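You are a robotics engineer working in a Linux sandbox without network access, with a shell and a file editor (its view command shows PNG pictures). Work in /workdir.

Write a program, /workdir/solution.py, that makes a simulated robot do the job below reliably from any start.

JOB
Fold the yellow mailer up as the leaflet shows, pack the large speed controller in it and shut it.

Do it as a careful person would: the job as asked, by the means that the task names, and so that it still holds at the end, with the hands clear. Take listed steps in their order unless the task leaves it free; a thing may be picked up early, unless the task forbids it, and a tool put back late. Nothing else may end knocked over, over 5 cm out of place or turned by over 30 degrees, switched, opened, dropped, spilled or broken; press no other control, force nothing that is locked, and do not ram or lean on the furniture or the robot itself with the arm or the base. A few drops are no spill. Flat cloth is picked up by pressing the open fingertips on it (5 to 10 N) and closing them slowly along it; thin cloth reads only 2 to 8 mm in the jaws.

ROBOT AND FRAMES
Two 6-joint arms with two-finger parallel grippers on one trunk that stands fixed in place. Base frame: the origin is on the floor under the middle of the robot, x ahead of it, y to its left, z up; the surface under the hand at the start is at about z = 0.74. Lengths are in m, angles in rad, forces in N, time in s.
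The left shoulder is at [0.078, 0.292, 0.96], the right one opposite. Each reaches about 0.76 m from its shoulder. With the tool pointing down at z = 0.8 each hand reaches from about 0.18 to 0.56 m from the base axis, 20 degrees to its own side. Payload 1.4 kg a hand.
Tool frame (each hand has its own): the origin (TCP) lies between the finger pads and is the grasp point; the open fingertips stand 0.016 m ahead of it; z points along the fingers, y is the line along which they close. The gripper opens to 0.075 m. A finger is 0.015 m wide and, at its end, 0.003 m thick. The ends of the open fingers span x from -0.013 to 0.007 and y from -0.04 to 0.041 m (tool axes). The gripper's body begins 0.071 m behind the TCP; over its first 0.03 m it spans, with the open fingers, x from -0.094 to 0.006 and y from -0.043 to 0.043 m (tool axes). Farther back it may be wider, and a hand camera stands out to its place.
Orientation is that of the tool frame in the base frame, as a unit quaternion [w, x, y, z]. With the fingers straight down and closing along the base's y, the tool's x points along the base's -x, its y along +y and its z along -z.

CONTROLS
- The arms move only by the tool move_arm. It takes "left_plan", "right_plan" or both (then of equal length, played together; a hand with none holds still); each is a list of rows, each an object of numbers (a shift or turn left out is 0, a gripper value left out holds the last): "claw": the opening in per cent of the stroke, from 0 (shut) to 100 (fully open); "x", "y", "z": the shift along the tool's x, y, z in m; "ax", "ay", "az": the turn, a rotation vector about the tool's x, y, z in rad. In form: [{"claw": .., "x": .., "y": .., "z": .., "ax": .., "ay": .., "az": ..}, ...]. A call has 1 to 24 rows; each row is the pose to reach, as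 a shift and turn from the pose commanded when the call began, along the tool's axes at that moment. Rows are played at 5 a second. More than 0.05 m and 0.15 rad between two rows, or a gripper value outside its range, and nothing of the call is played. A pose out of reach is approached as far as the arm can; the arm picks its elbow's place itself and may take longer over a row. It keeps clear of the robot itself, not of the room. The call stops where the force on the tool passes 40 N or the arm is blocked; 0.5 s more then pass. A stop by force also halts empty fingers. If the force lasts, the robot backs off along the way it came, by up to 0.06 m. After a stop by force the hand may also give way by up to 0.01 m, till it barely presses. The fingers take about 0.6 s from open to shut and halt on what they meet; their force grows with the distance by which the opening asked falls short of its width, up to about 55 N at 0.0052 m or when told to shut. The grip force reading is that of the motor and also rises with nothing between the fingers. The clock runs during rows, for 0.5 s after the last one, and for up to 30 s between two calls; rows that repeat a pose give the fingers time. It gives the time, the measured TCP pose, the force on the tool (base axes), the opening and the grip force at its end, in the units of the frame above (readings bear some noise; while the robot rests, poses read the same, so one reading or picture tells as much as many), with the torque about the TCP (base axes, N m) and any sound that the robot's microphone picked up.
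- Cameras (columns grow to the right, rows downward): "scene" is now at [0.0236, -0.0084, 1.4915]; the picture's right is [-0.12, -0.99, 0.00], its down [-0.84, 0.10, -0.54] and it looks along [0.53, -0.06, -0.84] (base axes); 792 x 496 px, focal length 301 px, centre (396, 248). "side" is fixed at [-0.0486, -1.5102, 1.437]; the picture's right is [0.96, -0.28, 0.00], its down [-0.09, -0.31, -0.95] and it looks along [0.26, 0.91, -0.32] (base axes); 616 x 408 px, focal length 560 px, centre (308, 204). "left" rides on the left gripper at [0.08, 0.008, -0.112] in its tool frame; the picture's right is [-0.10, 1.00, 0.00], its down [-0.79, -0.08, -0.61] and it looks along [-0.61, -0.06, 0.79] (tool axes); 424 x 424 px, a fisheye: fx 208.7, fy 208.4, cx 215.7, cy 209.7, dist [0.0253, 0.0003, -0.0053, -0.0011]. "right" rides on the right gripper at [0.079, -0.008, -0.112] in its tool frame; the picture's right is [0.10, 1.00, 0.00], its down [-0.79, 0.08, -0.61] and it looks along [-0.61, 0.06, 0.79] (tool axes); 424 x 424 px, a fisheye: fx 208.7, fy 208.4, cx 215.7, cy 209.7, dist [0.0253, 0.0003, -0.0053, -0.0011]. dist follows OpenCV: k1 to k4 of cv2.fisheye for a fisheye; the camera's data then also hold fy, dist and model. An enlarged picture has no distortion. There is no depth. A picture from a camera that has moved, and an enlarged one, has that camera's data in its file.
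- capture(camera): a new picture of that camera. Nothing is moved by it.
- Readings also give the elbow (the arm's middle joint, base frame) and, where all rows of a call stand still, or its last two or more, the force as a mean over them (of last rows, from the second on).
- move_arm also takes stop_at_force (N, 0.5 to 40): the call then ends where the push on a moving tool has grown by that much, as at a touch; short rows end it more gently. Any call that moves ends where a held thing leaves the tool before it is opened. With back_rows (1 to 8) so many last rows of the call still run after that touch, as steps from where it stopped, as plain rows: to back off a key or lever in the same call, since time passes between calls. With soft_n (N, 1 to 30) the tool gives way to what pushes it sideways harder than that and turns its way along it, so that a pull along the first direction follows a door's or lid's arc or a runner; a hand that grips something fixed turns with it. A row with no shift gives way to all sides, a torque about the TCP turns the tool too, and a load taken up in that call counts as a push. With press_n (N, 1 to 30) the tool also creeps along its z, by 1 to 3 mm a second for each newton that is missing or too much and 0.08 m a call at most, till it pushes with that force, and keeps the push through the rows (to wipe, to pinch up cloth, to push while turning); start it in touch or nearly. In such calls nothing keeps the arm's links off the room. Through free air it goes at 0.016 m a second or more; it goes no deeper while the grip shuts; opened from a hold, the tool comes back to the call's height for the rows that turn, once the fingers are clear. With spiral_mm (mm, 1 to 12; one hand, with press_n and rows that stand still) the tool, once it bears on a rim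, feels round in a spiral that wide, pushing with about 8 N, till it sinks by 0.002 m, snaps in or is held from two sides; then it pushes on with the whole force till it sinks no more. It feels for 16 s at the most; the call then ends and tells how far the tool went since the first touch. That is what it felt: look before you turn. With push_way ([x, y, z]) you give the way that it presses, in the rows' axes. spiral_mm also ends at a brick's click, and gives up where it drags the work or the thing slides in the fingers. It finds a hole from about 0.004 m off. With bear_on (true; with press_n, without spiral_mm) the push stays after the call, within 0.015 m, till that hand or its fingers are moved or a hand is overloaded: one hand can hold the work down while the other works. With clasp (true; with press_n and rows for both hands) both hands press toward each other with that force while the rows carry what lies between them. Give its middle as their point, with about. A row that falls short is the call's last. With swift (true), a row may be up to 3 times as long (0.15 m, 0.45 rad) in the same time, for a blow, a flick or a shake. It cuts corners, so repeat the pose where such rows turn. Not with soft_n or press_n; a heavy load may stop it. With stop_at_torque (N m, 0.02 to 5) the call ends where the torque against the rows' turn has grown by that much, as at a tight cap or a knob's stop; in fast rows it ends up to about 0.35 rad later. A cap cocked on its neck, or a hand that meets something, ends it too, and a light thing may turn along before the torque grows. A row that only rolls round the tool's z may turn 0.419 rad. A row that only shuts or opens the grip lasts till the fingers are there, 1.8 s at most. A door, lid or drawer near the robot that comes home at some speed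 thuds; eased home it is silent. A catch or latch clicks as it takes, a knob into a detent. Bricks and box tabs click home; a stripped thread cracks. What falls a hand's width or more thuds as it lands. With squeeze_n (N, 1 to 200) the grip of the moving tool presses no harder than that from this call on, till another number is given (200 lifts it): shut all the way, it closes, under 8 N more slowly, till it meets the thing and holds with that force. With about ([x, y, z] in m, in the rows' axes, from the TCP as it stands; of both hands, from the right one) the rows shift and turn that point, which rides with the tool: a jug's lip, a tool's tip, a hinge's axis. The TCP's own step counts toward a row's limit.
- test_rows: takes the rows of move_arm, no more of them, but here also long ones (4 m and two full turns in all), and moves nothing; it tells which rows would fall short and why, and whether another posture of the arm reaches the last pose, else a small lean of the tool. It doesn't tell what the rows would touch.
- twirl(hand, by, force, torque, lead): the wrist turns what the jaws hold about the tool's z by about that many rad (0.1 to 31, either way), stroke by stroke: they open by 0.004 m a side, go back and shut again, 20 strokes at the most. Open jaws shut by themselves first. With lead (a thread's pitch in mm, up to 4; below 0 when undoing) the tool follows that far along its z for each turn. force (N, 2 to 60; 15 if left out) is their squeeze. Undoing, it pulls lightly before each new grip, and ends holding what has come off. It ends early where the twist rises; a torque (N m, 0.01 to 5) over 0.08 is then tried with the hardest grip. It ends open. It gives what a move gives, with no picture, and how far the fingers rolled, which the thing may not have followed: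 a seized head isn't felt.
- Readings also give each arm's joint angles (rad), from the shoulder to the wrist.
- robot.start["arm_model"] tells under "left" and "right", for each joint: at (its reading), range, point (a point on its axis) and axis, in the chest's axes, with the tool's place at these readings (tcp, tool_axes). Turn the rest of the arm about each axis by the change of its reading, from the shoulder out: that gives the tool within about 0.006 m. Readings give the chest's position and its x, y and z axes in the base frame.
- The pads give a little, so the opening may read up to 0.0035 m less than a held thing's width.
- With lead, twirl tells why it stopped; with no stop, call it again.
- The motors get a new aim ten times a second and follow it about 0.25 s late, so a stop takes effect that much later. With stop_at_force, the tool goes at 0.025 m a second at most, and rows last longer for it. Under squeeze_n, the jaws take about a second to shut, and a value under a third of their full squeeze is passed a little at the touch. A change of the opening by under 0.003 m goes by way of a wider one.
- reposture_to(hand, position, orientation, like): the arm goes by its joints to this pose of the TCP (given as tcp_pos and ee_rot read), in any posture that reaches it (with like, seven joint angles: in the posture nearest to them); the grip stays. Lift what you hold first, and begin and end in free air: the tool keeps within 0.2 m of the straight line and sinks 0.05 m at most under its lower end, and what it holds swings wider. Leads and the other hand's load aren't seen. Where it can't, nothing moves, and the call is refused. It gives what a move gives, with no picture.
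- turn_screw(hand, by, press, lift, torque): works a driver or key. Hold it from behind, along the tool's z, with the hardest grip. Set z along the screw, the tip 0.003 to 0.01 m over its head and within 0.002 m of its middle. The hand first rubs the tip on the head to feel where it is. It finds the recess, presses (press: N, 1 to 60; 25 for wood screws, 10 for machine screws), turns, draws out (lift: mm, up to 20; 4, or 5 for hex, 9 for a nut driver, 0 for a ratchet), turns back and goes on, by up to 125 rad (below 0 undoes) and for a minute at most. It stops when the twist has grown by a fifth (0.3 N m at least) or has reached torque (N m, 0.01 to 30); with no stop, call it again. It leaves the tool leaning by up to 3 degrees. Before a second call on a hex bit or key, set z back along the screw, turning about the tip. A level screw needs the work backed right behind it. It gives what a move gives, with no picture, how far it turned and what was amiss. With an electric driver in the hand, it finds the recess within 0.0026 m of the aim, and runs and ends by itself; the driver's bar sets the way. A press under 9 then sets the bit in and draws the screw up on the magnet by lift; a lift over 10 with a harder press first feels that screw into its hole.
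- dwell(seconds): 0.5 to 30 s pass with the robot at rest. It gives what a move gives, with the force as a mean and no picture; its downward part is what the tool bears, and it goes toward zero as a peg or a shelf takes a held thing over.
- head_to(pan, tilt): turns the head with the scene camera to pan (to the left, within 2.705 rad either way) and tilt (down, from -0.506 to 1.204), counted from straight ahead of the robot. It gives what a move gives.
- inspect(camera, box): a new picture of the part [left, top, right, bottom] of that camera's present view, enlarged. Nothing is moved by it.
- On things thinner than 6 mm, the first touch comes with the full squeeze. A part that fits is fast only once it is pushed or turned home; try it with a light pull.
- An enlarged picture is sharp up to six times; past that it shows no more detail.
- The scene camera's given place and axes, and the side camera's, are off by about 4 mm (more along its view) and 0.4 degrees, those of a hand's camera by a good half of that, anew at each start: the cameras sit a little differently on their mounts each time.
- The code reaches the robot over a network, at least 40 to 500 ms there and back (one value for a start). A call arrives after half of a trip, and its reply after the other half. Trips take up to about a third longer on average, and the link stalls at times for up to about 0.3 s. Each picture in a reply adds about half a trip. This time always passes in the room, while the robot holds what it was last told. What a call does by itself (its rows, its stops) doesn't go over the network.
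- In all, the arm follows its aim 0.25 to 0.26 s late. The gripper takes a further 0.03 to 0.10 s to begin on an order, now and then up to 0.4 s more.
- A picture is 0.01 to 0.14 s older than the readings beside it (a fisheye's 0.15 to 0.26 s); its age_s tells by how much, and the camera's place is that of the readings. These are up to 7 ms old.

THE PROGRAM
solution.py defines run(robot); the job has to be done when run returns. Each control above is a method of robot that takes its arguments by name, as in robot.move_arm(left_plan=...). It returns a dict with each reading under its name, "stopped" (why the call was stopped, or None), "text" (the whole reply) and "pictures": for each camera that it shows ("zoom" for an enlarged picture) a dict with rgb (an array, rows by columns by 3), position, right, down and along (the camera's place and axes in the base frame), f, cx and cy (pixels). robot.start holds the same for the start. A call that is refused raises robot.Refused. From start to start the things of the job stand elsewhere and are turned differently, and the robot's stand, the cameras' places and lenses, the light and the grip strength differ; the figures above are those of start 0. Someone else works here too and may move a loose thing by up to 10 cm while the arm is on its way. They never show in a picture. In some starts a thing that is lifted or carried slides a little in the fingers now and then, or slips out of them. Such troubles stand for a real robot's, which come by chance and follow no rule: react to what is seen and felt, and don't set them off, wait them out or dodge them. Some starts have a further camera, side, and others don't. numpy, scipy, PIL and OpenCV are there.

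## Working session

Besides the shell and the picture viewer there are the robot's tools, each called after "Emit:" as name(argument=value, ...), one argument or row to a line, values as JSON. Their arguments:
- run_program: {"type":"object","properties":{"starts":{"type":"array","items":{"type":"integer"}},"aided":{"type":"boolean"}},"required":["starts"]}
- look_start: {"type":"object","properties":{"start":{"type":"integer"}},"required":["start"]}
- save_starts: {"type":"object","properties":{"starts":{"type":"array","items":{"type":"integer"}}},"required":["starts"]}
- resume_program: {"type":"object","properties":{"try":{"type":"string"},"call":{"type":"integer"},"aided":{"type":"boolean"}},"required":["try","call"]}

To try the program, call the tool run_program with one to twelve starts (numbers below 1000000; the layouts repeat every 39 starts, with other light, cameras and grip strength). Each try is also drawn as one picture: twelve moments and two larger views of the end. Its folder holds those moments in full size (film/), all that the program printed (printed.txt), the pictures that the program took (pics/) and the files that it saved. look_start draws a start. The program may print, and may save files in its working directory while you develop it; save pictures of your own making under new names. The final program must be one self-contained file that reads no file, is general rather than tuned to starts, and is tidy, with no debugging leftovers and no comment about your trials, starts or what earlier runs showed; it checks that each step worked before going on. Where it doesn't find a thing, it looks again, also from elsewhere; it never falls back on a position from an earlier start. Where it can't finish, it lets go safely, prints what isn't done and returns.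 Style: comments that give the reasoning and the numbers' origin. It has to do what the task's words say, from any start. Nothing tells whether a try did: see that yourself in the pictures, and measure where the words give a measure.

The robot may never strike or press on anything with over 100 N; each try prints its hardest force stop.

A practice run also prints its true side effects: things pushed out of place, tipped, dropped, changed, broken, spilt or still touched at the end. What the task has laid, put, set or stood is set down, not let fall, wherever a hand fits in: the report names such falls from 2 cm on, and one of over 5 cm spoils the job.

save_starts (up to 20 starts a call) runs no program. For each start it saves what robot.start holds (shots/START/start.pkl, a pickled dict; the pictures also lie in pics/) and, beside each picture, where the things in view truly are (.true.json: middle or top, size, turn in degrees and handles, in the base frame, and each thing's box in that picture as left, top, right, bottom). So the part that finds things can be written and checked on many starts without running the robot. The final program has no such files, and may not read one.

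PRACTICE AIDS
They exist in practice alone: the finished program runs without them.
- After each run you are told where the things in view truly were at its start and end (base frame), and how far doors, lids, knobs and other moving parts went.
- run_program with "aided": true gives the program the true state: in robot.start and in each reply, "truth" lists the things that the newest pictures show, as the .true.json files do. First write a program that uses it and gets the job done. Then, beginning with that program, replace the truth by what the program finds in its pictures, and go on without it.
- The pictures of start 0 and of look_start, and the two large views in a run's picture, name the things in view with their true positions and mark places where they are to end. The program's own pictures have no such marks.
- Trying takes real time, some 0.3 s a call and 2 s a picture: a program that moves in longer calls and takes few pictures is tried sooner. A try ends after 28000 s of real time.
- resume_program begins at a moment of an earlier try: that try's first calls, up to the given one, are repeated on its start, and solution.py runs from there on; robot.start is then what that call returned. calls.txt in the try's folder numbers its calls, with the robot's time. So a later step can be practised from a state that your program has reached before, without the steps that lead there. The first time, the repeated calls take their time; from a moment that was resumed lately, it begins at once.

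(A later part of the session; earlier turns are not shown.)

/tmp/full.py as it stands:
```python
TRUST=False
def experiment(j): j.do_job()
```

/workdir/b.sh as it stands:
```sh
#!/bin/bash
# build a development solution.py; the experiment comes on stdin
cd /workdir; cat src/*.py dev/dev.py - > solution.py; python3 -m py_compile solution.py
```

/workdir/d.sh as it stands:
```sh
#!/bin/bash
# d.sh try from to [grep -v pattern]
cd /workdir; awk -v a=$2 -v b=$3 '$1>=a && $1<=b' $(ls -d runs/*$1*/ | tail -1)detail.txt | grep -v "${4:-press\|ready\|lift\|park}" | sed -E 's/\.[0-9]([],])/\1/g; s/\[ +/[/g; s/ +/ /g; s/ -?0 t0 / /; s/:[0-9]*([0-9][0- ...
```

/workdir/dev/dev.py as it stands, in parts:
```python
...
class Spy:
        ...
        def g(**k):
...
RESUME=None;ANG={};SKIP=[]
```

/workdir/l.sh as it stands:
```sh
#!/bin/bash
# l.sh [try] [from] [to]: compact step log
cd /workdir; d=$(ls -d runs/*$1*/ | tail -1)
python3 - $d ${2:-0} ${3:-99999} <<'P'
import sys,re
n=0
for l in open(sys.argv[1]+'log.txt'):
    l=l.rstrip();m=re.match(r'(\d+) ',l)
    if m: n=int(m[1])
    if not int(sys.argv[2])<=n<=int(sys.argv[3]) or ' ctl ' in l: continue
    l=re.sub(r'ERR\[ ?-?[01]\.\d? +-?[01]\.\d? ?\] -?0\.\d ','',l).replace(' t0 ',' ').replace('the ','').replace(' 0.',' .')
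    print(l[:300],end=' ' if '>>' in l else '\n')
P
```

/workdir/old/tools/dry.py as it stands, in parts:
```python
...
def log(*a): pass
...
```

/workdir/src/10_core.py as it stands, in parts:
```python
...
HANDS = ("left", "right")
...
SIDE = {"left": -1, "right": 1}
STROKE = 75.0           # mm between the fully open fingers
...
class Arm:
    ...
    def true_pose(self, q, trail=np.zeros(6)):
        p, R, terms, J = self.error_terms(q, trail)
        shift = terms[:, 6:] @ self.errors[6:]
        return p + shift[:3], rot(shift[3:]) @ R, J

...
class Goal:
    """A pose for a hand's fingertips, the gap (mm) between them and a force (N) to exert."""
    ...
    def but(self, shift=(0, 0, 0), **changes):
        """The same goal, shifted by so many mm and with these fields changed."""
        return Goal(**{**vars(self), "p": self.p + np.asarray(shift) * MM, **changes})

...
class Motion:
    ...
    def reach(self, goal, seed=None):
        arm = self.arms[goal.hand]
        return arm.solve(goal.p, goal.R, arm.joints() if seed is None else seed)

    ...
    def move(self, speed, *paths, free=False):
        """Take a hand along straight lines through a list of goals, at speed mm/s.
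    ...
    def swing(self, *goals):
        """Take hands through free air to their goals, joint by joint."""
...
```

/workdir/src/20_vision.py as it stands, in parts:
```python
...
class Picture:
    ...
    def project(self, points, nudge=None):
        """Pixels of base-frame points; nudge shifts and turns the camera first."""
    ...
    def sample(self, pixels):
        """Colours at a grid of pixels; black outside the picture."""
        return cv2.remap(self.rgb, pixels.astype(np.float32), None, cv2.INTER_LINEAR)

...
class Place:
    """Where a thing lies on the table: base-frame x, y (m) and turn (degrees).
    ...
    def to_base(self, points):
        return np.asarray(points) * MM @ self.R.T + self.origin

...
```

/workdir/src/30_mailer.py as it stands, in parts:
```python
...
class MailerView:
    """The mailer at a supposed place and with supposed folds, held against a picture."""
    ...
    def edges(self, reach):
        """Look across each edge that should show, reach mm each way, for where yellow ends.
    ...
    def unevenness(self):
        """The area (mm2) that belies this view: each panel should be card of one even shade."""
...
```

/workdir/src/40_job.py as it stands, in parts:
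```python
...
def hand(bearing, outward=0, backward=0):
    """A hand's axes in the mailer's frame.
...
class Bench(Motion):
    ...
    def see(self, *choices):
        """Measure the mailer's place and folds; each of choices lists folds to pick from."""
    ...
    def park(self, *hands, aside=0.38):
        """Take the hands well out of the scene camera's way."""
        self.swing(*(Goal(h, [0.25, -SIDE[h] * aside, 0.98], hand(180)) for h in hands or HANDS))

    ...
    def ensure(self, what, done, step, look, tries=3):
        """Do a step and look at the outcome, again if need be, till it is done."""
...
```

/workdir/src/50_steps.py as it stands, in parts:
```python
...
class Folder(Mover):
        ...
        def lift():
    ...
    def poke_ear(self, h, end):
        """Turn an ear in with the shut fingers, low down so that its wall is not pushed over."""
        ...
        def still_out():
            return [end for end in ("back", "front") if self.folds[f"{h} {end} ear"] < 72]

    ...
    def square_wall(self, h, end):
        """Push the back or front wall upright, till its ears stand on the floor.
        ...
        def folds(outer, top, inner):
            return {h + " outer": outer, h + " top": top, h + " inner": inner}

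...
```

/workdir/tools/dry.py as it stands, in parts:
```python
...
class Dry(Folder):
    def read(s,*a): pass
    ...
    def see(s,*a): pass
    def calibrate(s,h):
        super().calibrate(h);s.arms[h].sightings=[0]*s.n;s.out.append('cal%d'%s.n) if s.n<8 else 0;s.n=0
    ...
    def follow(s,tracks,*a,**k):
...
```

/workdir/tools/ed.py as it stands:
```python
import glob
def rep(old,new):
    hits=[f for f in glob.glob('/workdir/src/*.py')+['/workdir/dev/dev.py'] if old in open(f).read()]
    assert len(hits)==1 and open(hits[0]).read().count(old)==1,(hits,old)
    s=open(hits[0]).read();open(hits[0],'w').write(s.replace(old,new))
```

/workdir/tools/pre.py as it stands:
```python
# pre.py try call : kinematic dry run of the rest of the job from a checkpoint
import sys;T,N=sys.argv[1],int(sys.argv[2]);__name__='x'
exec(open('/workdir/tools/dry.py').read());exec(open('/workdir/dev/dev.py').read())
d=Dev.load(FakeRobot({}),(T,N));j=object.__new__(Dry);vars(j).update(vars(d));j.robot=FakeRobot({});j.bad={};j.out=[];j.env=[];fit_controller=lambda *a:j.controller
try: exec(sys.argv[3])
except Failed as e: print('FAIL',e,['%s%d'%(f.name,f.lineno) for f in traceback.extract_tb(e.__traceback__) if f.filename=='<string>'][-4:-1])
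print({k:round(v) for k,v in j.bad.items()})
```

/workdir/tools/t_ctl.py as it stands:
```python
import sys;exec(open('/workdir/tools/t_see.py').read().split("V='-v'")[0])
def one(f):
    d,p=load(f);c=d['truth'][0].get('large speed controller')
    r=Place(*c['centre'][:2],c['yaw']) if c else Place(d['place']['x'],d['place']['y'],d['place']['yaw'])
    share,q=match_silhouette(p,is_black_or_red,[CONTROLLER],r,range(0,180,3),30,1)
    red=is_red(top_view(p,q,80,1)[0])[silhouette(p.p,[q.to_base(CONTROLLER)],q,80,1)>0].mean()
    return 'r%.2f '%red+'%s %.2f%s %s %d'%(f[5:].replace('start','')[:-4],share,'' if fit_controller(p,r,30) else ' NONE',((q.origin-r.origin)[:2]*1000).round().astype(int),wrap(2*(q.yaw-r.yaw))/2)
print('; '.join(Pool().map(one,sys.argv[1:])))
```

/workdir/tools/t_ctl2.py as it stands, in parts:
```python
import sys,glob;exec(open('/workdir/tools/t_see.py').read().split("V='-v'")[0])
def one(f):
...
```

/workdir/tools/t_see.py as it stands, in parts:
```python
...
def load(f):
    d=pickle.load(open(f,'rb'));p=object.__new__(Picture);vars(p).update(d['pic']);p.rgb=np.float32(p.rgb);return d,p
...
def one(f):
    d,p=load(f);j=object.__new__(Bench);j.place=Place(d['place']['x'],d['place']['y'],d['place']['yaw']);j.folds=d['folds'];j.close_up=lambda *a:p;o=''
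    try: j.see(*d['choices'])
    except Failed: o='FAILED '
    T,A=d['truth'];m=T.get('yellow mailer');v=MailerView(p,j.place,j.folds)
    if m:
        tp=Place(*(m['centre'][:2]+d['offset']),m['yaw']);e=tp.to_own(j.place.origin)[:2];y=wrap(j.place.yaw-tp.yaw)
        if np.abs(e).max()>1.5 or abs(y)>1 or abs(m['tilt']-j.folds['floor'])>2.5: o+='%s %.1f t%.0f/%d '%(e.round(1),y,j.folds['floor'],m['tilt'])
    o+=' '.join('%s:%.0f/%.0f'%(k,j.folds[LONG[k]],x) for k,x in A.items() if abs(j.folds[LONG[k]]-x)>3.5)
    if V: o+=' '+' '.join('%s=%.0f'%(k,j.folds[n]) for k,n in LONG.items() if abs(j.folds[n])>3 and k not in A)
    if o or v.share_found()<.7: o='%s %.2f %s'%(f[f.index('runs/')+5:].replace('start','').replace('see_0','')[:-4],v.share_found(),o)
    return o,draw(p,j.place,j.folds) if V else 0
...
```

```bash
cd /workdir; python3 tools/pre.py 082_start0 48 "
a=j.arms['right'];print(a.goal.R[:,2].round(2).tolist(),a.goal.R[:,0].round(2).tolist(),a.pose()[0].round(3).tolist(),a.reading.round(2).tolist(),(a.command-a.reading).round(3).tolist());print((a.pose()[0]+HAND_CORNERS*MM@a.pose()[1].T).round(3).tolist())"; python3 tools/pre.py 082_start16 196 "
a=j.arms['left'];print(a.reading.round(2).tolist(),a.chain(a.reading)[3].round(3).tolist())"; sed -n 49p runs/082_start0/calls.txt | cut -c1-300; python3 - <<'P'
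import cv2,numpy as np
a=cv2.imread('/workdir/runs/082_start16/film/11_485s.png');b=cv2.imread('/workdir/runs/082_start0/film/04_90s.png') 
import glob;print(a.shape,glob.glob('/workdir/runs/082_start0/film/*'))
cv2.imwrite('/workdir/view/a.png',a)
P
```

```text
[0.13, 0.57, -0.81] [0.04, -0.82, -0.57] [0.335, -0.047, 0.758] [0.65, 0.4, 2.41, -0.26, 1.2, -0.81] [0.021, 0.036, 0.059, 0.162, -0.015, 0.039]
[[0.382, -0.102, 0.828], [0.375, -0.021, 0.887], [0.339, -0.2, 0.797], [0.333, -0.219, 0.823], [0.259, -0.095, 0.804], [0.252, -0.014, 0.863], [0.3, -0.198, 0.79], [0.294, -0.216, 0.815]]
{}
[0.43, 0.5, 2.24, -0.04, 1.19, -1.06] [[0.06, 0.3, 0.919], [0.078, 0.292, 0.96], [0.193, 0.239, 1.192], [0.331, 0.177, 0.99], [0.393, 0.149, 0.94], [0.367, 0.146, 0.893]]
{}
49 112.5 s move_arm
(400, 640, 3) ['/workdir/runs/082_start0/film/08_192s.png', '/workdir/runs/082_start0/film/05_117s.png', '/workdir/runs/082_start0/film/10_282s.png', '/workdir/runs/082_start0/film/07_167s.png', '/workdir/runs/082_start0/film/00_0s.png', '/workdir/runs/082_start0/film/11_316s.png', '/workdir/runs/082_start0/film/03_71s.png', '/workdir/runs/082_start0/film/01_19s.png', '/workdir/runs/082_start0/film/06_131s.png', '/workdir/runs/082_start0/film/04_96s.png', '/workdir/runs/082_start0/film/02_47s.png', '/workdir/runs/082_start0/film/09_230s.png'][ WARN:0@0.013] global loadsave.cpp:275 findDecoder imread_('/workdir/runs/082_start0/film/04_90s.png'): can't open/read file: check file path/integrity
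```

View /workdir/runs/082_start0/film.png

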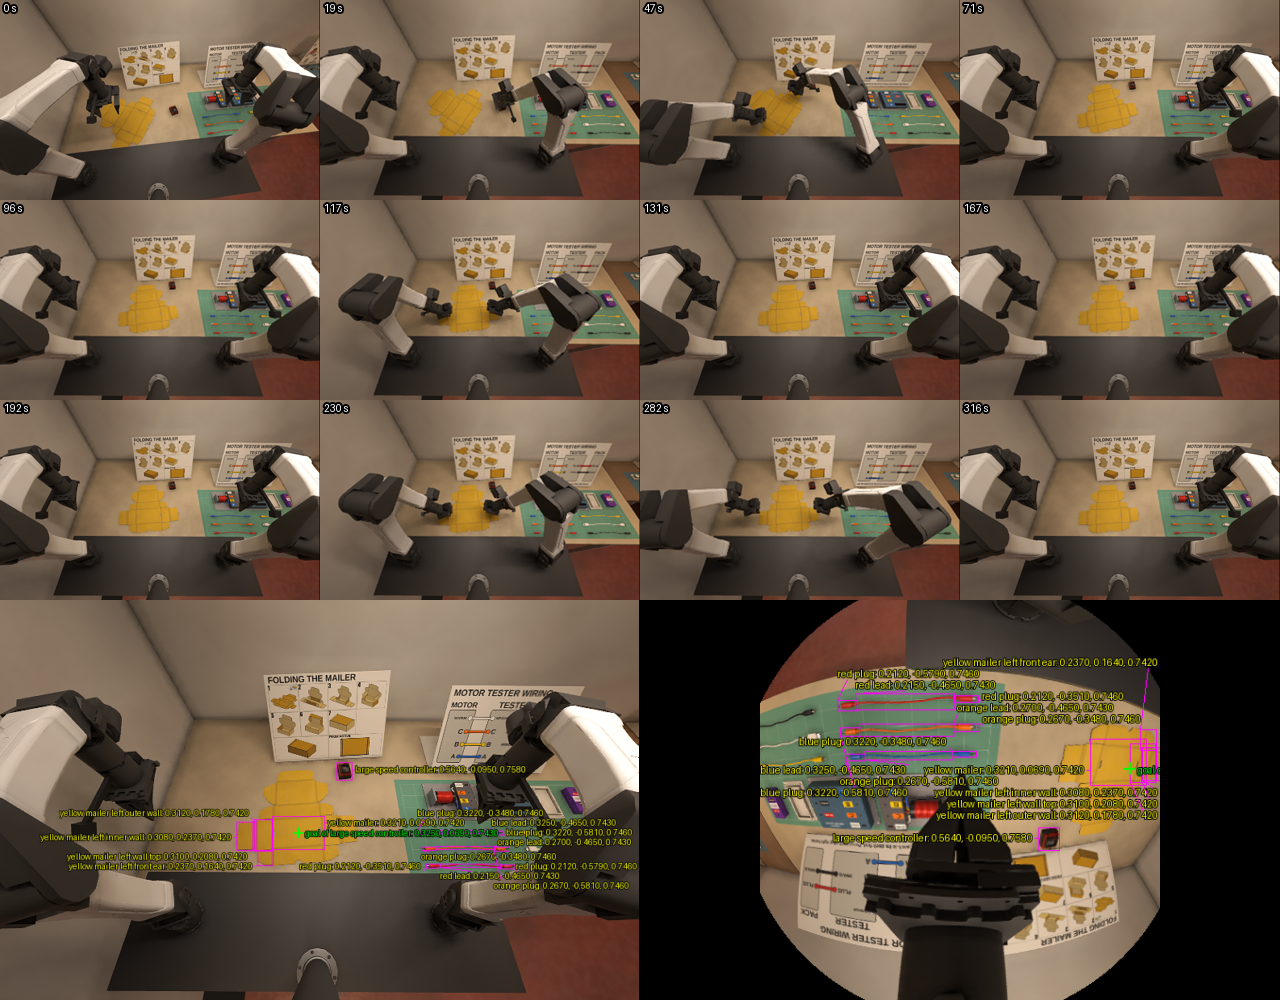

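```bash
cd /workdir; ./l.sh 082_start9 | cut -c1-200 | tail -12; ./d.sh 082_start9 6 30 "park" | cut -c1-90; ./d.sh 082_start9 180 216 "xx"; grep " ctl " runs/082_start9/log.txt | head -7; python3 tools/t_ctl.py runs/082_start9/hand_*.pkl
```

```text
124 see t284 .328 .064 -90.1  t0
124 >> loosen back wall 134 see t310 .326 .063 -90.1 B=4 t0
134 >> loosen left wall 146 see t339 .327 .061 -89.9 lI=9 t0
146 >> loosen right wall 156 see t367 .327 .061 -89.9 rI=9 t0
156 >> pry up front wall 167 see t393 .335 .059 -90.6 F=18 t0
167 >> pry up front wall 178 see t422 .337 .059 -90.9 F=32 t0
178 >> pry up front wall 189 see t451 .341 .058 -91.3 F=36 t7
189 >> pry up front wall   TROUBLE ['pry', 'pry', 'lift', 'move'] Failed('left hand cannot reach [0.282, .114, .833]')
203 see t485 .349 .055 -92.8 F=39 t7
203 >> pry up front wall   TROUBLE ['pry', 'pry', 'lift', 'move'] Failed('left hand cannot reach [0.293, .113, .824]')
216 see t517 .405 .480 36.0 F=54 ERR[98.5 61.5] 36.0 t43 F:54/48 B:6/10
EXC [('experiment', 2014), ('do_job', 1837), ('raise_front', 1948), ('raise_front', 1452), ('ensure', 1981), ('ensure', 1111), ('look', 1449), ('see_wall', 1423), ('see', 1975), ('see', 1965), ('see',
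7 pick_controller202 lag[4 -1 -2] R[240,82,73]f[1,1,2]w74 m[0,-1,1] 
9 pick_controller210 lag[-1 1 -1] R[254,64,49]f[-4,2,-2]w74 m[0,-1,1] 
10 pick_controller211 lag[-2 2 1] R[253,66,51]f[-3,3,-2]w74 m[0,-1,1] 
11 pick_controller211 lag[-2 1 2] R[253,64,51]f[1,2,0]w74 m[0,-1,1] 
12 pick_controller211 lag[0 0 -2] R[255,63,47]f[1,-1,1]w74 m[0,-1,1] 
13 pick_controller212 lag[0 -2 0] R[254,61,9]f[0,1,3]w74 m[0,-1,1] 
16 back_off095 lag[-1 1 1] R[269,49,44]f[-3,2,-2] m[0,-1,1] 
17 back_off096 lag[-1 2 0] R[288,34,87]f[-3,3,-1] m[0,-1,1] 
20 pick_controller202 lag[1 -3 -1] R[237,80,74]f[0,1,2]w75 m[0,-1,1] 
22 pick_controller210 lag[0 1 0] R[253,64,49]f[-3,3,-2]w75 m[0,-1,1] 
23 pick_controller212 lag[0 1 -1] R[252,63,9]f[-1,0,2]w75 m[0,-1,1] 
28 back_off095 lag[-1 1 0] R[267,53,43]f[-3,3,-1] m[0,-1,1] 
29 back_off096 lag[-2 0 1] R[284,35,86]f[-3,2,-1] m[0,-1,1] 
180 press062 lag[-1 0 0] L[-56,-67,8]f[0,0,1]w75 m[2,-3,1] 
181 press064 lag[1 0 0] L[-54,-67,2]f[0,-3,22]w74 m[2,-3,1] 
182 pry374 lag[0 5 0] L[-54,-57,2]f[-2,-4,21]w55 g3 m[2,-3,1] F=45
184 pry376 lag[2 12 -10] L[-52,-40,7]f[-3,-5,21]w12 g2 m[3,-1,1] F=117
185 pry377 lag[3 -6 0] L[-52,-68,23]f[1,1,15]w74 m[3,1,1] F=60
186 lift070 lag[2 0 -1] L[-52,-62,88]f[1,1,-2]w75 m[3,1,8] -0 t7 
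187 park052 lag[-1 3 0] m[3,1,8] -0 t7 
190 press060 lag[0 -1 0] L[-54,-65,63]f[0,0,2]w75 m[2,-3,8] 0 t7 
191 press062 lag[1 1 -1] L[-53,-63,7]f[1,0,2]w75 m[2,-3,5] -1 t4 
192 press063 lag[0 -1 -1] L[-55,-66,7]f[3,2,-2]w75 m[2,-3,4] -1 t3 
193 press063 lag[1 1 1] L[-54,-64,9]f[2,1,-2]w75 m[2,-3,6] 0 t5 
194 press064 lag[-1 0 0] L[-56,-64,2]f[0,-2,20]w75 m[2,-3,1] -1 t0 
195 pry374 lag[-1 2 -1] L[-55,-59,2]f[-1,-7,23]w61 g8 m[2,-4,1] -1 t0 
197 pry376 lag[3 9 -11] L[-51,-39,6]f[-2,-4,17]w6 m[5,4,1] -2 t0 F=114 lT=0.6 rO=0.9
198 pry377 lag[4 -8 1] L[-51,-67,24]f[0,1,15]w74 m[5,5,1] -2 t0 F=64
200 back_off095 lag[1 2 1] L[-51,-46,59]f[-3,-6,1]w75 m[5,5,7] -2 t7 
201 park052 lag[-1 4 0] lag[-1 -2 -1] m[5,5,7] -2 t7 
204 press060 lag[-2 -1 1] L[-56,-64,66]f[0,1,2]w75 m[2,-3,7] -0 t7 
205 press062 lag[0 0 0] L[-54,-63,8]f[0,1,2]w75 m[2,-3,6] -0 t5 
206 press064 lag[1 0 0] L[-54,-63,2]f[-1,-4,21]w75 m[2,-3,1] 
207 pry374 lag[1 -4 -1] L[-54,-63,2]f[-2,-9,24]w72 g14 m[2,-4,1] 
209 pry376 lag[2 8 -7] L[-52,-37,8]f[-1,-3,19]w15 g4 m[2,-4,1] F=132 lfe=0.2
210 pry377 lag[4 -14 1] L[-50,-72,24]f[1,1,14]w74 m[3,0,1] -1 t0 F=68 lO=1.1
212 park052 lag[0 1 1] lag[0 -1 -1] m[-359,-60,191] 93 t43 B=10 F=48 lid=0.9
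214 park052 lag[0 0 1] lag[-2 0 0] m[-359,-61,191] 93 t43 
6 ctl 0.405 -0.092 120 ([0.403, -0.091, 0.758], 120.0, 0)
19 ctl 0.405 -0.092 120 ([0.403, -0.091, 0.758], 120.0, 0)
33 ctl 0.405 -0.068 102 ([0.403, -0.07, 0.758], 101.0, 0)
40 ctl 0.405 -0.069 102 ([0.403, -0.07, 0.758], 101.0, 0)
50 ctl 0.411 -0.048 87 ([0.409, -0.049, 0.758], 88.0, 0)
67 ctl 0.586 -0.079 6 ([0.583, -0.08, 0.758], 8.0, 0)
78 ctl 0.586 -0.077 6 ([0.583, -0.08, 0.758], 8.0, 0)
r0.29 082_9/hand_0008 0.86 [-21 -14] 9; r0.29 082_9/hand_0021 0.86 [-21 -13] 3; r0.28 082_9/hand_0035 0.83 [-25 -11] 10; r0.29 082_9/hand_0042 0.83 [-24 -11] 7; r0.20 082_9/hand_0052 0.84 [ -7 -11] 5
```

```bash
cd /workdir; python3 tools/t_see.py -v runs/082_start9/see_0189.pkl runs/082_start9/see_0203.pkl
```

```text
082_9/189 0.78  F=36 B=6 rI=10
082_9/203 0.73  F=39 B=6 rI=9
2 pictures
```

View /workdir/view/a.png

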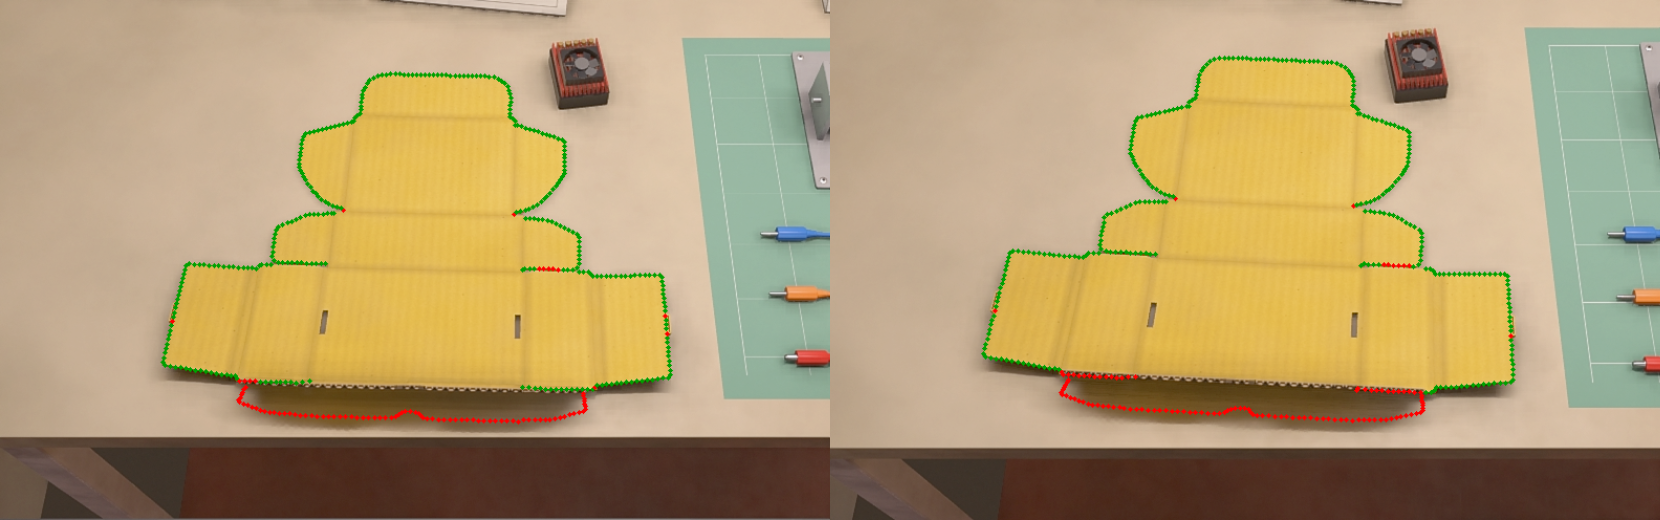

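```bash
cd /workdir; sed -n 28,48p src/20_vision.py; grep -n "def is_yellow" -A6 src/*.py; cat > /tmp/t.py <<'E'
import sys;exec(open('/workdir/tools/t_see.py').read().split("V='-v'")[0])
d,p=load('/workdir/runs/082_start9/see_0189.pkl');j=object.__new__(Bench);j.place=Place(d['place']['x'],d['place']['y'],d['place']['yaw']);j.folds=d['folds'];j.close_up=lambda *a:p;j.see(*d['choices'])
for F in(30,36,42,48,54,57,60,63,66,72):
    v=MailerView(p,j.place,{**j.folds,'front':F});_,w,c,_,_=v.edges(2.5);print(F,round(w@(c-.5)),round(v.unevenness()/10),end='; ')
print();print(p.sample(p.project(j.place.to_base([(20,y,0) for y in(-20,-56,-62,-70,-80,-90)]))[None]).round().astype(int).tolist())
for f,pts in(('081_start12/see_0453',[(20,-53,z) for z in(8,20,40)]),('082_start16/see_0184',[(20,-53,10),(20,-54,30),(0,50,30),(0,45,100)])):
    d,p=load('/workdir/runs/%s.pkl'%f);m=d['truth'][0]['yellow mailer'];pl=Place(*(m['centre'][:2]+d['offset']),m['yaw']);print(p.sample(p.project(pl.to_base(pts))[None]).round().astype(int).tolist())
E
python3 /tmp/t.py
```

```text
    def sample(self, pixels):
        """Colours at a grid of pixels; black outside the picture."""
        return cv2.remap(self.rgb, pixels.astype(np.float32), None, cv2.INTER_LINEAR)

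    @cache
    def shades(self, step):
        """Every step-th pixel: nil off the card, and from 0.5 for black to 1.5 for lit card."""
        rgb = cv2.blur(self.rgb, (step | 1,) * 2)[::step, ::step]
        red = rgb[..., 0] * is_yellow(rgb)
        return (red > 0) * (0.5 + red / (np.percentile(red, 98) + 1))

    def nudge(self, nudge):
        self.p, self.R = self.p + nudge[:3], rot(nudge[3:]) @ self.R


def is_yellow(rgb):
    """Card is far poorer in blue than the beige table, under any of the room's lights."""
    r, g, b = np.moveaxis(rgb, -1, 0)
    return (g - b > 0.33 * r) & (g > 0.55 * r) & (g < 1.02 * r) & (r > 35)

src/20_vision.py:44:def is_yellow(rgb):
src/20_vision.py-45-    """Card is far poorer in blue than the beige table, under any of the room's lights."""
src/20_vision.py-46-    r, g, b = np.moveaxis(rgb, -1, 0)
src/20_vision.py-47-    return (g - b > 0.33 * r) & (g > 0.55 * r) & (g < 1.02 * r) & (r > 35)
src/20_vision.py-48-
src/20_vision.py-49-
src/20_vision.py-50-class Place:
30 108 501; 36 105 442; 42 106 471; 48 107 522; 54 109 619; 57 109 678; 60 171 737; 63 191 714; 66 122 709; 72 97 709; 
[[[212, 159, 49], [52, 34, 11], [63, 41, 16], [80, 55, 24], [107, 81, 53], [43, 28, 18]]]
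[[[32, 17, 1], [54, 31, 0], [75, 44, 3]]]
[[[146, 107, 75], [254, 186, 63], [160, 98, 15], [156, 96, 19]]]
```

```bash
cd /workdir; ls runs/*/see_*.pkl | wc -l; time python3 tools/t_see.py runs/0{67,68,70,72,76,82}*/see_*.pkl > /tmp/before.txt; PYTHONPATH=tools python3 - <<'P'
from ed import rep
rep('''        return odd.sum() * (step''','''        odd[(labels == 0) & (shades < 0.97)] = 0    # the card tints its own shadow yellow
        return odd.sum() * (step''')
P
python3 tools/t_see.py runs/0{67,68,70,72,76,82}*/see_*.pkl > /tmp/after.txt; diff /tmp/before.txt /tmp/after.txt; wc -l /tmp/after.txt; python3 tools/t_see.py -v runs/082_start9/see_0189.pkl runs/082_start9/see_0203.pkl
```

```text
84
0 /tmp/after.txt
082_9/189 0.95  F=63 B=6 rI=10
082_9/203 0.91  F=61 B=8 rI=8
2 picturesmultiprocessing.pool.RemoteTraceback: 
"""
Traceback (most recent call last):
  File "/workdir/tools/t_see.py", line 14, in one
    try: j.see(*d['choices'])
         ~~~~~^^^^^^^^^^^^^^^
  File "<string>", line 1001, in see
  File "<string>", line 1052, in park
  File "<string>", line 275, in swing
AttributeError: 'Bench' object has no attribute 'arms'
"""

The above exception was the direct cause of the following exception:

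Traceback (most recent call last):
  File "/workdir/tools/t_see.py", line 26, in <module>
    R=Pool().map(one,[a for a in sys.argv[1:] if a!='-v'])
AttributeError: 'Bench' object has no attribute 'arms'

real	0m59.815s
user	1m52.646s
sys	0m0.425s
multiprocessing.pool.RemoteTraceback: 
"""
Traceback (most recent call last):
  File "/workdir/tools/t_see.py", line 14, in one
    try: j.see(*d['choices'])
         ~~~~~^^^^^^^^^^^^^^^
  File "<string>", line 1002, in see
  File "<string>", line 1053, in park
  File "<string>", line 275, in swing
AttributeError: 'Bench' object has no attribute 'arms'
"""

The above exception was the direct cause of the following exception:

Traceback (most recent call last):
  File "/workdir/tools/t_see.py", line 26, in <module>
    R=Pool().map(one,[a for a in sys.argv[1:] if a!='-v'])
AttributeError: 'Bench' object has no attribute 'arms'
```

```bash
cd /workdir; sed -i "s/j.close_up=lambda \*a:p;o=''/j.close_up=lambda *a:p;o='';j.park=lambda **k:(_ for _ in()).throw(Failed())/" tools/t_see.py; sed -n '/^def find_rim/,$p' src/20_vision.py; grep -n "^def " src/20_vision.py;  python3 tools/t_see.py runs/0{67,68,70,72,76,82}*/see_*.pkl > /tmp/after.txt; cut -c1-60 /tmp/after.txt | tr '\n' ';'
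```

```text
def find_rim(picture, place, reach):
    """Look across the expected outline, reach pixels each way, for yellow giving way to table.

    Gives which samples were found, their pixels and the directions looked along.
    """
    pixels = picture.project(place.to_base(RIM_POINTS))
    along = picture.project(place.to_base(RIM_POINTS + 0.1 * np.cross(Z, RIM_NORMALS))) - pixels
    out = unit(np.column_stack([-along[:, 1], along[:, 0]]))
    steps = np.arange(-reach - 4, reach + 4.1, 0.5)
    r, g, b = np.moveaxis(picture.sample(pixels[:, None] + steps[:, None] * out[:, None]), -1, 0)
    beige = (r[:, -1] > 60) & (g[:, -1] - b[:, -1] < 0.3 * r[:, -1])
    if beige.sum() < 10:
        return np.zeros(len(pixels), bool), pixels, out
    # This mix of green and blue is nil on the table and on anything dark.
    yellow = g - np.median(g[beige, -1] / (b[beige, -1] + 1)) * b
    share = yellow / (r + 8)
    drop = -gaussian_filter1d(yellow, 2, axis=1, order=1)
    fits = ((np.roll(share, 7, 1) > 0.22) & (np.roll(share, -7, 1) < 0.15)
            & (np.roll(r, -7, 1) > 0.5 * np.roll(r, 7, 1)))
    at = 8 + (drop * fits)[:, 8:-8].argmax(axis=1)
    rows = np.arange(len(at))
    before, peak, after = (drop[rows, at + i] for i in (-1, 0, 1))
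    found = fits[rows, at] & (peak > 1.5) & (peak >= before) & (peak >= after)
    fine = np.clip(0.5 * (before - after) / (before - 2 * peak + after - 1e-9), -1, 1)
    return found, pixels + (steps[at] + 0.5 * fine)[:, None] * out, out


def fit_camera(picture, place, reaches):
    """Correct a hand camera's pose from the flat blank; gives how many samples agree."""
    points = place.to_base(RIM_POINTS)
    for reach in reaches:
        found, pixels, out = find_rim(picture, place, reach)

        def misses(nudge):
            off = np.sum((picture.project(points, nudge) - pixels) * out, axis=1)[found]
            return np.r_[off, nudge * reach * [5, 5, 5, 1, 1, 1]]
        fit = least_squares(misses, np.zeros(6), loss="cauchy", f_scale=reach / 8)
        picture.nudge(fit.x)
    return int(np.sum(np.abs(fit.fun[:-6]) < 0.7))


def fit_blank(picture, place, reaches, free_camera=False):
    """Refine the flat blank's place in a scene picture; gives it and the share that agrees.

    With free_camera, the blank's known size and shape also correct the camera's pose, within
    its stated error of 4 mm and 0.4 degrees.
    """
    doubt = np.repeat([5 * MM, 0.007], 3) * free_camera
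    given = picture.p, picture.R
    x = np.r_[place.x, place.y, place.yaw, np.zeros(6)]
    for reach in reaches:
        found, pixels, out = find_rim(picture, place, reach)
        picture.p, picture.R = given

        def misses(x):
            seen = picture.project(Place(*x[:3]).to_base(RIM_POINTS), x[3:] * doubt)
            return np.r_[np.sum((seen - pixels) * out, axis=1)[found], np.tile(x[3:] * 0.1, 25)]
        fit = least_squares(misses, x, loss="cauchy", f_scale=max(reach / 8, 0.5), x_scale="jac")
        x, place = fit.x, Place(*fit.x[:3])
        picture.nudge(x[3:] * doubt)
    return place, np.sum(np.abs(fit.fun[:-150]) < 1) / len(found)
44:def is_yellow(rgb):
74:def top_view(picture, around, reach, cell):
81:def cast(eye, points):
86:def silhouette(eye, parts, around, reach, cell):
96:def grow(mask, cells):
101:def match_silhouette(picture, coloured, parts, around, yaws, reach, cell):
139:def outline_samples():
158:def find_rim(picture, place, reach):
185:def fit_camera(picture, place, reaches):
199:def fit_blank(picture, place, reaches, free_camera=False):
067_12/181 0.89 lfe:-16/1 rfe:-16/-1;067_12/200 0.92 lfe:-16/1;067_12/217 0.92 lfe:-13/0;068_12/178 0.91 lfe:-15/-6;068_12/193 0.97 lfe:-15/-6;068_12/208 0.94 lfe:-16/-6;070_12/291 0.88 rT:57/40 rI:49/66;070_12/308 0.86 rT:59/40 rI:51/67;070_12/325 0.87 rT:59/40 rI:51/68;072_12/299 0.84 rw:0/6 rT:70/84;072_12/329 0.69 rfe:83/89 rbe:99/89 lfe:85/89;072_12/344 0.70 rw:89/95;072_12/357 0.69 rw:89/94;072_12/381 0.69 rw:89/94;076_12/407 0.52 [0.4 1.6] -0.1 t0/0 ;076_12/432 0.67 [-0.7  1.6] -0.4 t0/0 ;076_12/459 0.61 ;076_12/483 0.64 [-1.4  1.8] 0.4 t-0/0 ;076_12/510 0.65 [-0.2  2. ] 0.0 t-0/0 ;082_16/184 0.65 lfe:-7/-13;082_9/216 0.00 FAILED [  42.2 -363.2] -92.8 t5/43 F:54/48 B:;79 pictures;
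```

```bash
cd /workdir; PYTHONPATH=tools python3 - <<'P'
from ed import rep
rep('''    def calibrate(self, h):
''','''    def calibrate(self, h, count):
''')
rep('''        arm.sightings = []
        for x, y, z, bearing''','''        arm.sightings = []
        # Over the blank, or as near to it as this arm comes with ease.
        y = min(self.place.y, 0.16) if h == "right" else np.clip(self.place.y, 0.03, 0.25)
        over = Place(np.clip(self.place.x, 0.32, 0.39), y, -90)
        for x, y, z, bearing''')
rep('''            goal = self.at(h, (x, y, z), hand(bearing, outward, backward))
            if self.reach(goal) is not None:
''','''            goal = self.at(h, (x, y, z), hand(bearing, outward, backward), place=over)
            if len(arm.sightings) < count and self.reach(goal) is not None:
''')
rep("reaches = (25, 14, 7, 3, 3) if","reaches = (35, 25, 14, 7, 3, 3) if")
rep('''        self.park(h)

    def at(self, h, p, R, gap=0, push=(0, 0, 0), finger=None):''','''        self.park(h)

    def at(self, h, p, R, gap=0, push=(0, 0, 0), finger=None, place=None):''')
rep('''        mirror = np.array([SIDE[h], 1, 1])
        R = mirror[:, None] * R * [1, SIDE[h], 1]
        return Goal(h, self.place.to_base(mirror * p), self.place.R @ R, gap,
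                    self.place.R @ (mirror * push))
''','''        place, mirror = place or self.place, np.array([SIDE[h], 1, 1])
        R = mirror[:, None] * R * [1, SIDE[h], 1]
        return Goal(h, place.to_base(mirror * p), place.R @ R, gap, place.R @ (mirror * push))
''')
rep('''        for _ in range(3):
            self.ensure("slide the mailer into reach"''','''        for h in HANDS:
            self.calibrate(h, 4)
        for _ in range(3):
            self.ensure("slide the mailer into reach"''')
rep("                self.calibrate(h)\n","                self.calibrate(h, 9)\n")
rep('''    def calibrate(s,h):
        super().calibrate(h);log(s.robot.n,'cal',h,len(s.arms[h].sightings))''','''    def calibrate(s,h,n):
        a=s.arms[h];g=s.at(h,(118,0,6),hand(360,35,-8),place=Place(.34,.065,-90));q=s.reach(g)
        super().calibrate(h,n);log(s.robot.n,'cal',h,len(a.sightings),'moved',((a.true_pose(q)[0]-g.p)*1000).round(),'res %.1f'%np.abs([A@a.errors-b for A,b in a.sightings] or 0).max())''')
rep("if not(RESUME and s.arms['right'].sightings)","if not(RESUME and len(s.arms['right'].sightings)>4)")
rep('''        doubt = 6 if self.arms[goals[0].hand].sightings else 14
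        self.move(70, *(goal.but(doubt * Z) for goal in goals), free=True)''','''        self.move(70, *(goal.but(7 * Z) for goal in goals), free=True)''')
rep('''        self.lift(h, by=30 + 1.3 * rise)
''','''        self.lift(h, by=15)
        self.move(80, goal(12, STROKE, STROKE, 0).but((42 + 1.2 * rise) * Z))
''')
rep('''        self.follow({goal.hand: [(now + part * (end - now), goal) for part in parts]
                     for goal, now, end in ways}, free=True)
''','''        # The fingers close only when they are well away from what they may have been round.
        self.follow({goal.hand: [(now + part * (end - now), goal if part > 0.5 else
                                  goal.but(gap=max(goal.gap, self.arms[goal.hand].gap)))
                                 for part in parts] for goal, now, end in ways}, free=True)
''')
rep('''        aims = iter((144, 147, 150))
        self.ensure("lift the back''','''        aims = iter((140, 143, 145))    # any further, and the lid bears on the front wall
        self.ensure("lift the back''')
rep('''            for end in still_out():
                self.poke_ear(h, end)
''','''            for end in still_out():
                if self.folds[end] < 76:
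                    self.square_wall(h, end)
                self.poke_ear(h, end)
''')
rep('''            with suppress(Failed):
                self.move(60, [now.but(gap=gap), now.but(-40 * now.R[:, 2], gap=gap)])
                self.move(60, now.but(-90 * now.R[:, 2], gap=gap))
''','''            back = -now.R[:, 2]
            for way in (90 * back, 30 * back + 50 * Z, 60 * Z, 30 * back, 0 * Z):
                with suppress(Failed):
                    self.move(60, [now.but(gap=gap), now.but(way, gap=gap)])
                    break
''')
rep("self.swing(*(Goal(h, [0.25, -SIDE[h] * aside, 0.98], hand(180)) for h in hands or HANDS))","self.swing(*(Goal(h, [0.26, -SIDE[h] * aside, 0.97], hand(180)) for h in hands or HANDS))")
P
sed -i 's/def calibrate(s,h):/def calibrate(s,h,n):/; s/super().calibrate(h);s.arms\[h\].sightings=\[0\]\*s.n;s.out.append(.cal%d.%s.n) if s.n<8 else 0/super().calibrate(h,n);s.arms[h].sightings=[0]*s.n;s.out.append("FAILcal%d"%s.n) if s.n<4 else 0/' tools/dry.py
cat >> tools/dry.py <<'E'
E
python3 tools/dry.py | cut -c1-900;  python3 tools/pre.py 082_start9 156 "
for a in(.3,.38,.52):
  j.park(aside=a);print([(x.reading[:,None]-x.limits).round(2).T.tolist() for x in j.arms.values()][0])"
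```

```text
hands:poke_ear1539 39 [(6, 0), (6, 1), (6, 2)]
lim:park1057 7 [(1, 1), (1, 3), (1, 10)]
lim:set_controller_down1236 1 [(1, 17)]
lim:slide1171 1 [(4, 18)]
lim:slide1175 1 [(4, 18)]
table:pick_controller1218 1 [(5, 27)]
table:set_controller_down1230 1 [(5, 27)]
table:set_controller_down1234 1 [(5, 27)]
lim:calibrate1026 1 [(2, 31)]
[[2.52, 1.43, 1.29, 2.88, 1.46, 1.99], [-2.95, -2.02, -1.14, -0.05, -1.48, -1.99]]
[[2.22, 1.47, 1.25, 2.88, 1.46, 1.69], [-3.24, -1.98, -1.18, -0.06, -1.47, -2.29]]
[[1.81, 1.73, 0.95, 2.91, 1.47, 1.29], [-3.65, -1.72, -1.48, -0.02, -1.46, -2.69]]
{'lim:park1057': 2}
```

```bash
cd /workdir; PYTHONPATH=tools python3 - <<'P'
from ed import rep
rep("self.swing(*(Goal(h, [0.26, -SIDE[h] * aside, 0.97], hand(180)) for h in hands or HANDS))","""self.swing(*(Goal(h, [0.28, -SIDE[h] * aside, 0.98], hand(180, -8))
                     for h in hands or HANDS))""")
P
./b.sh < /tmp/full.py
```

```text
(no output)
```

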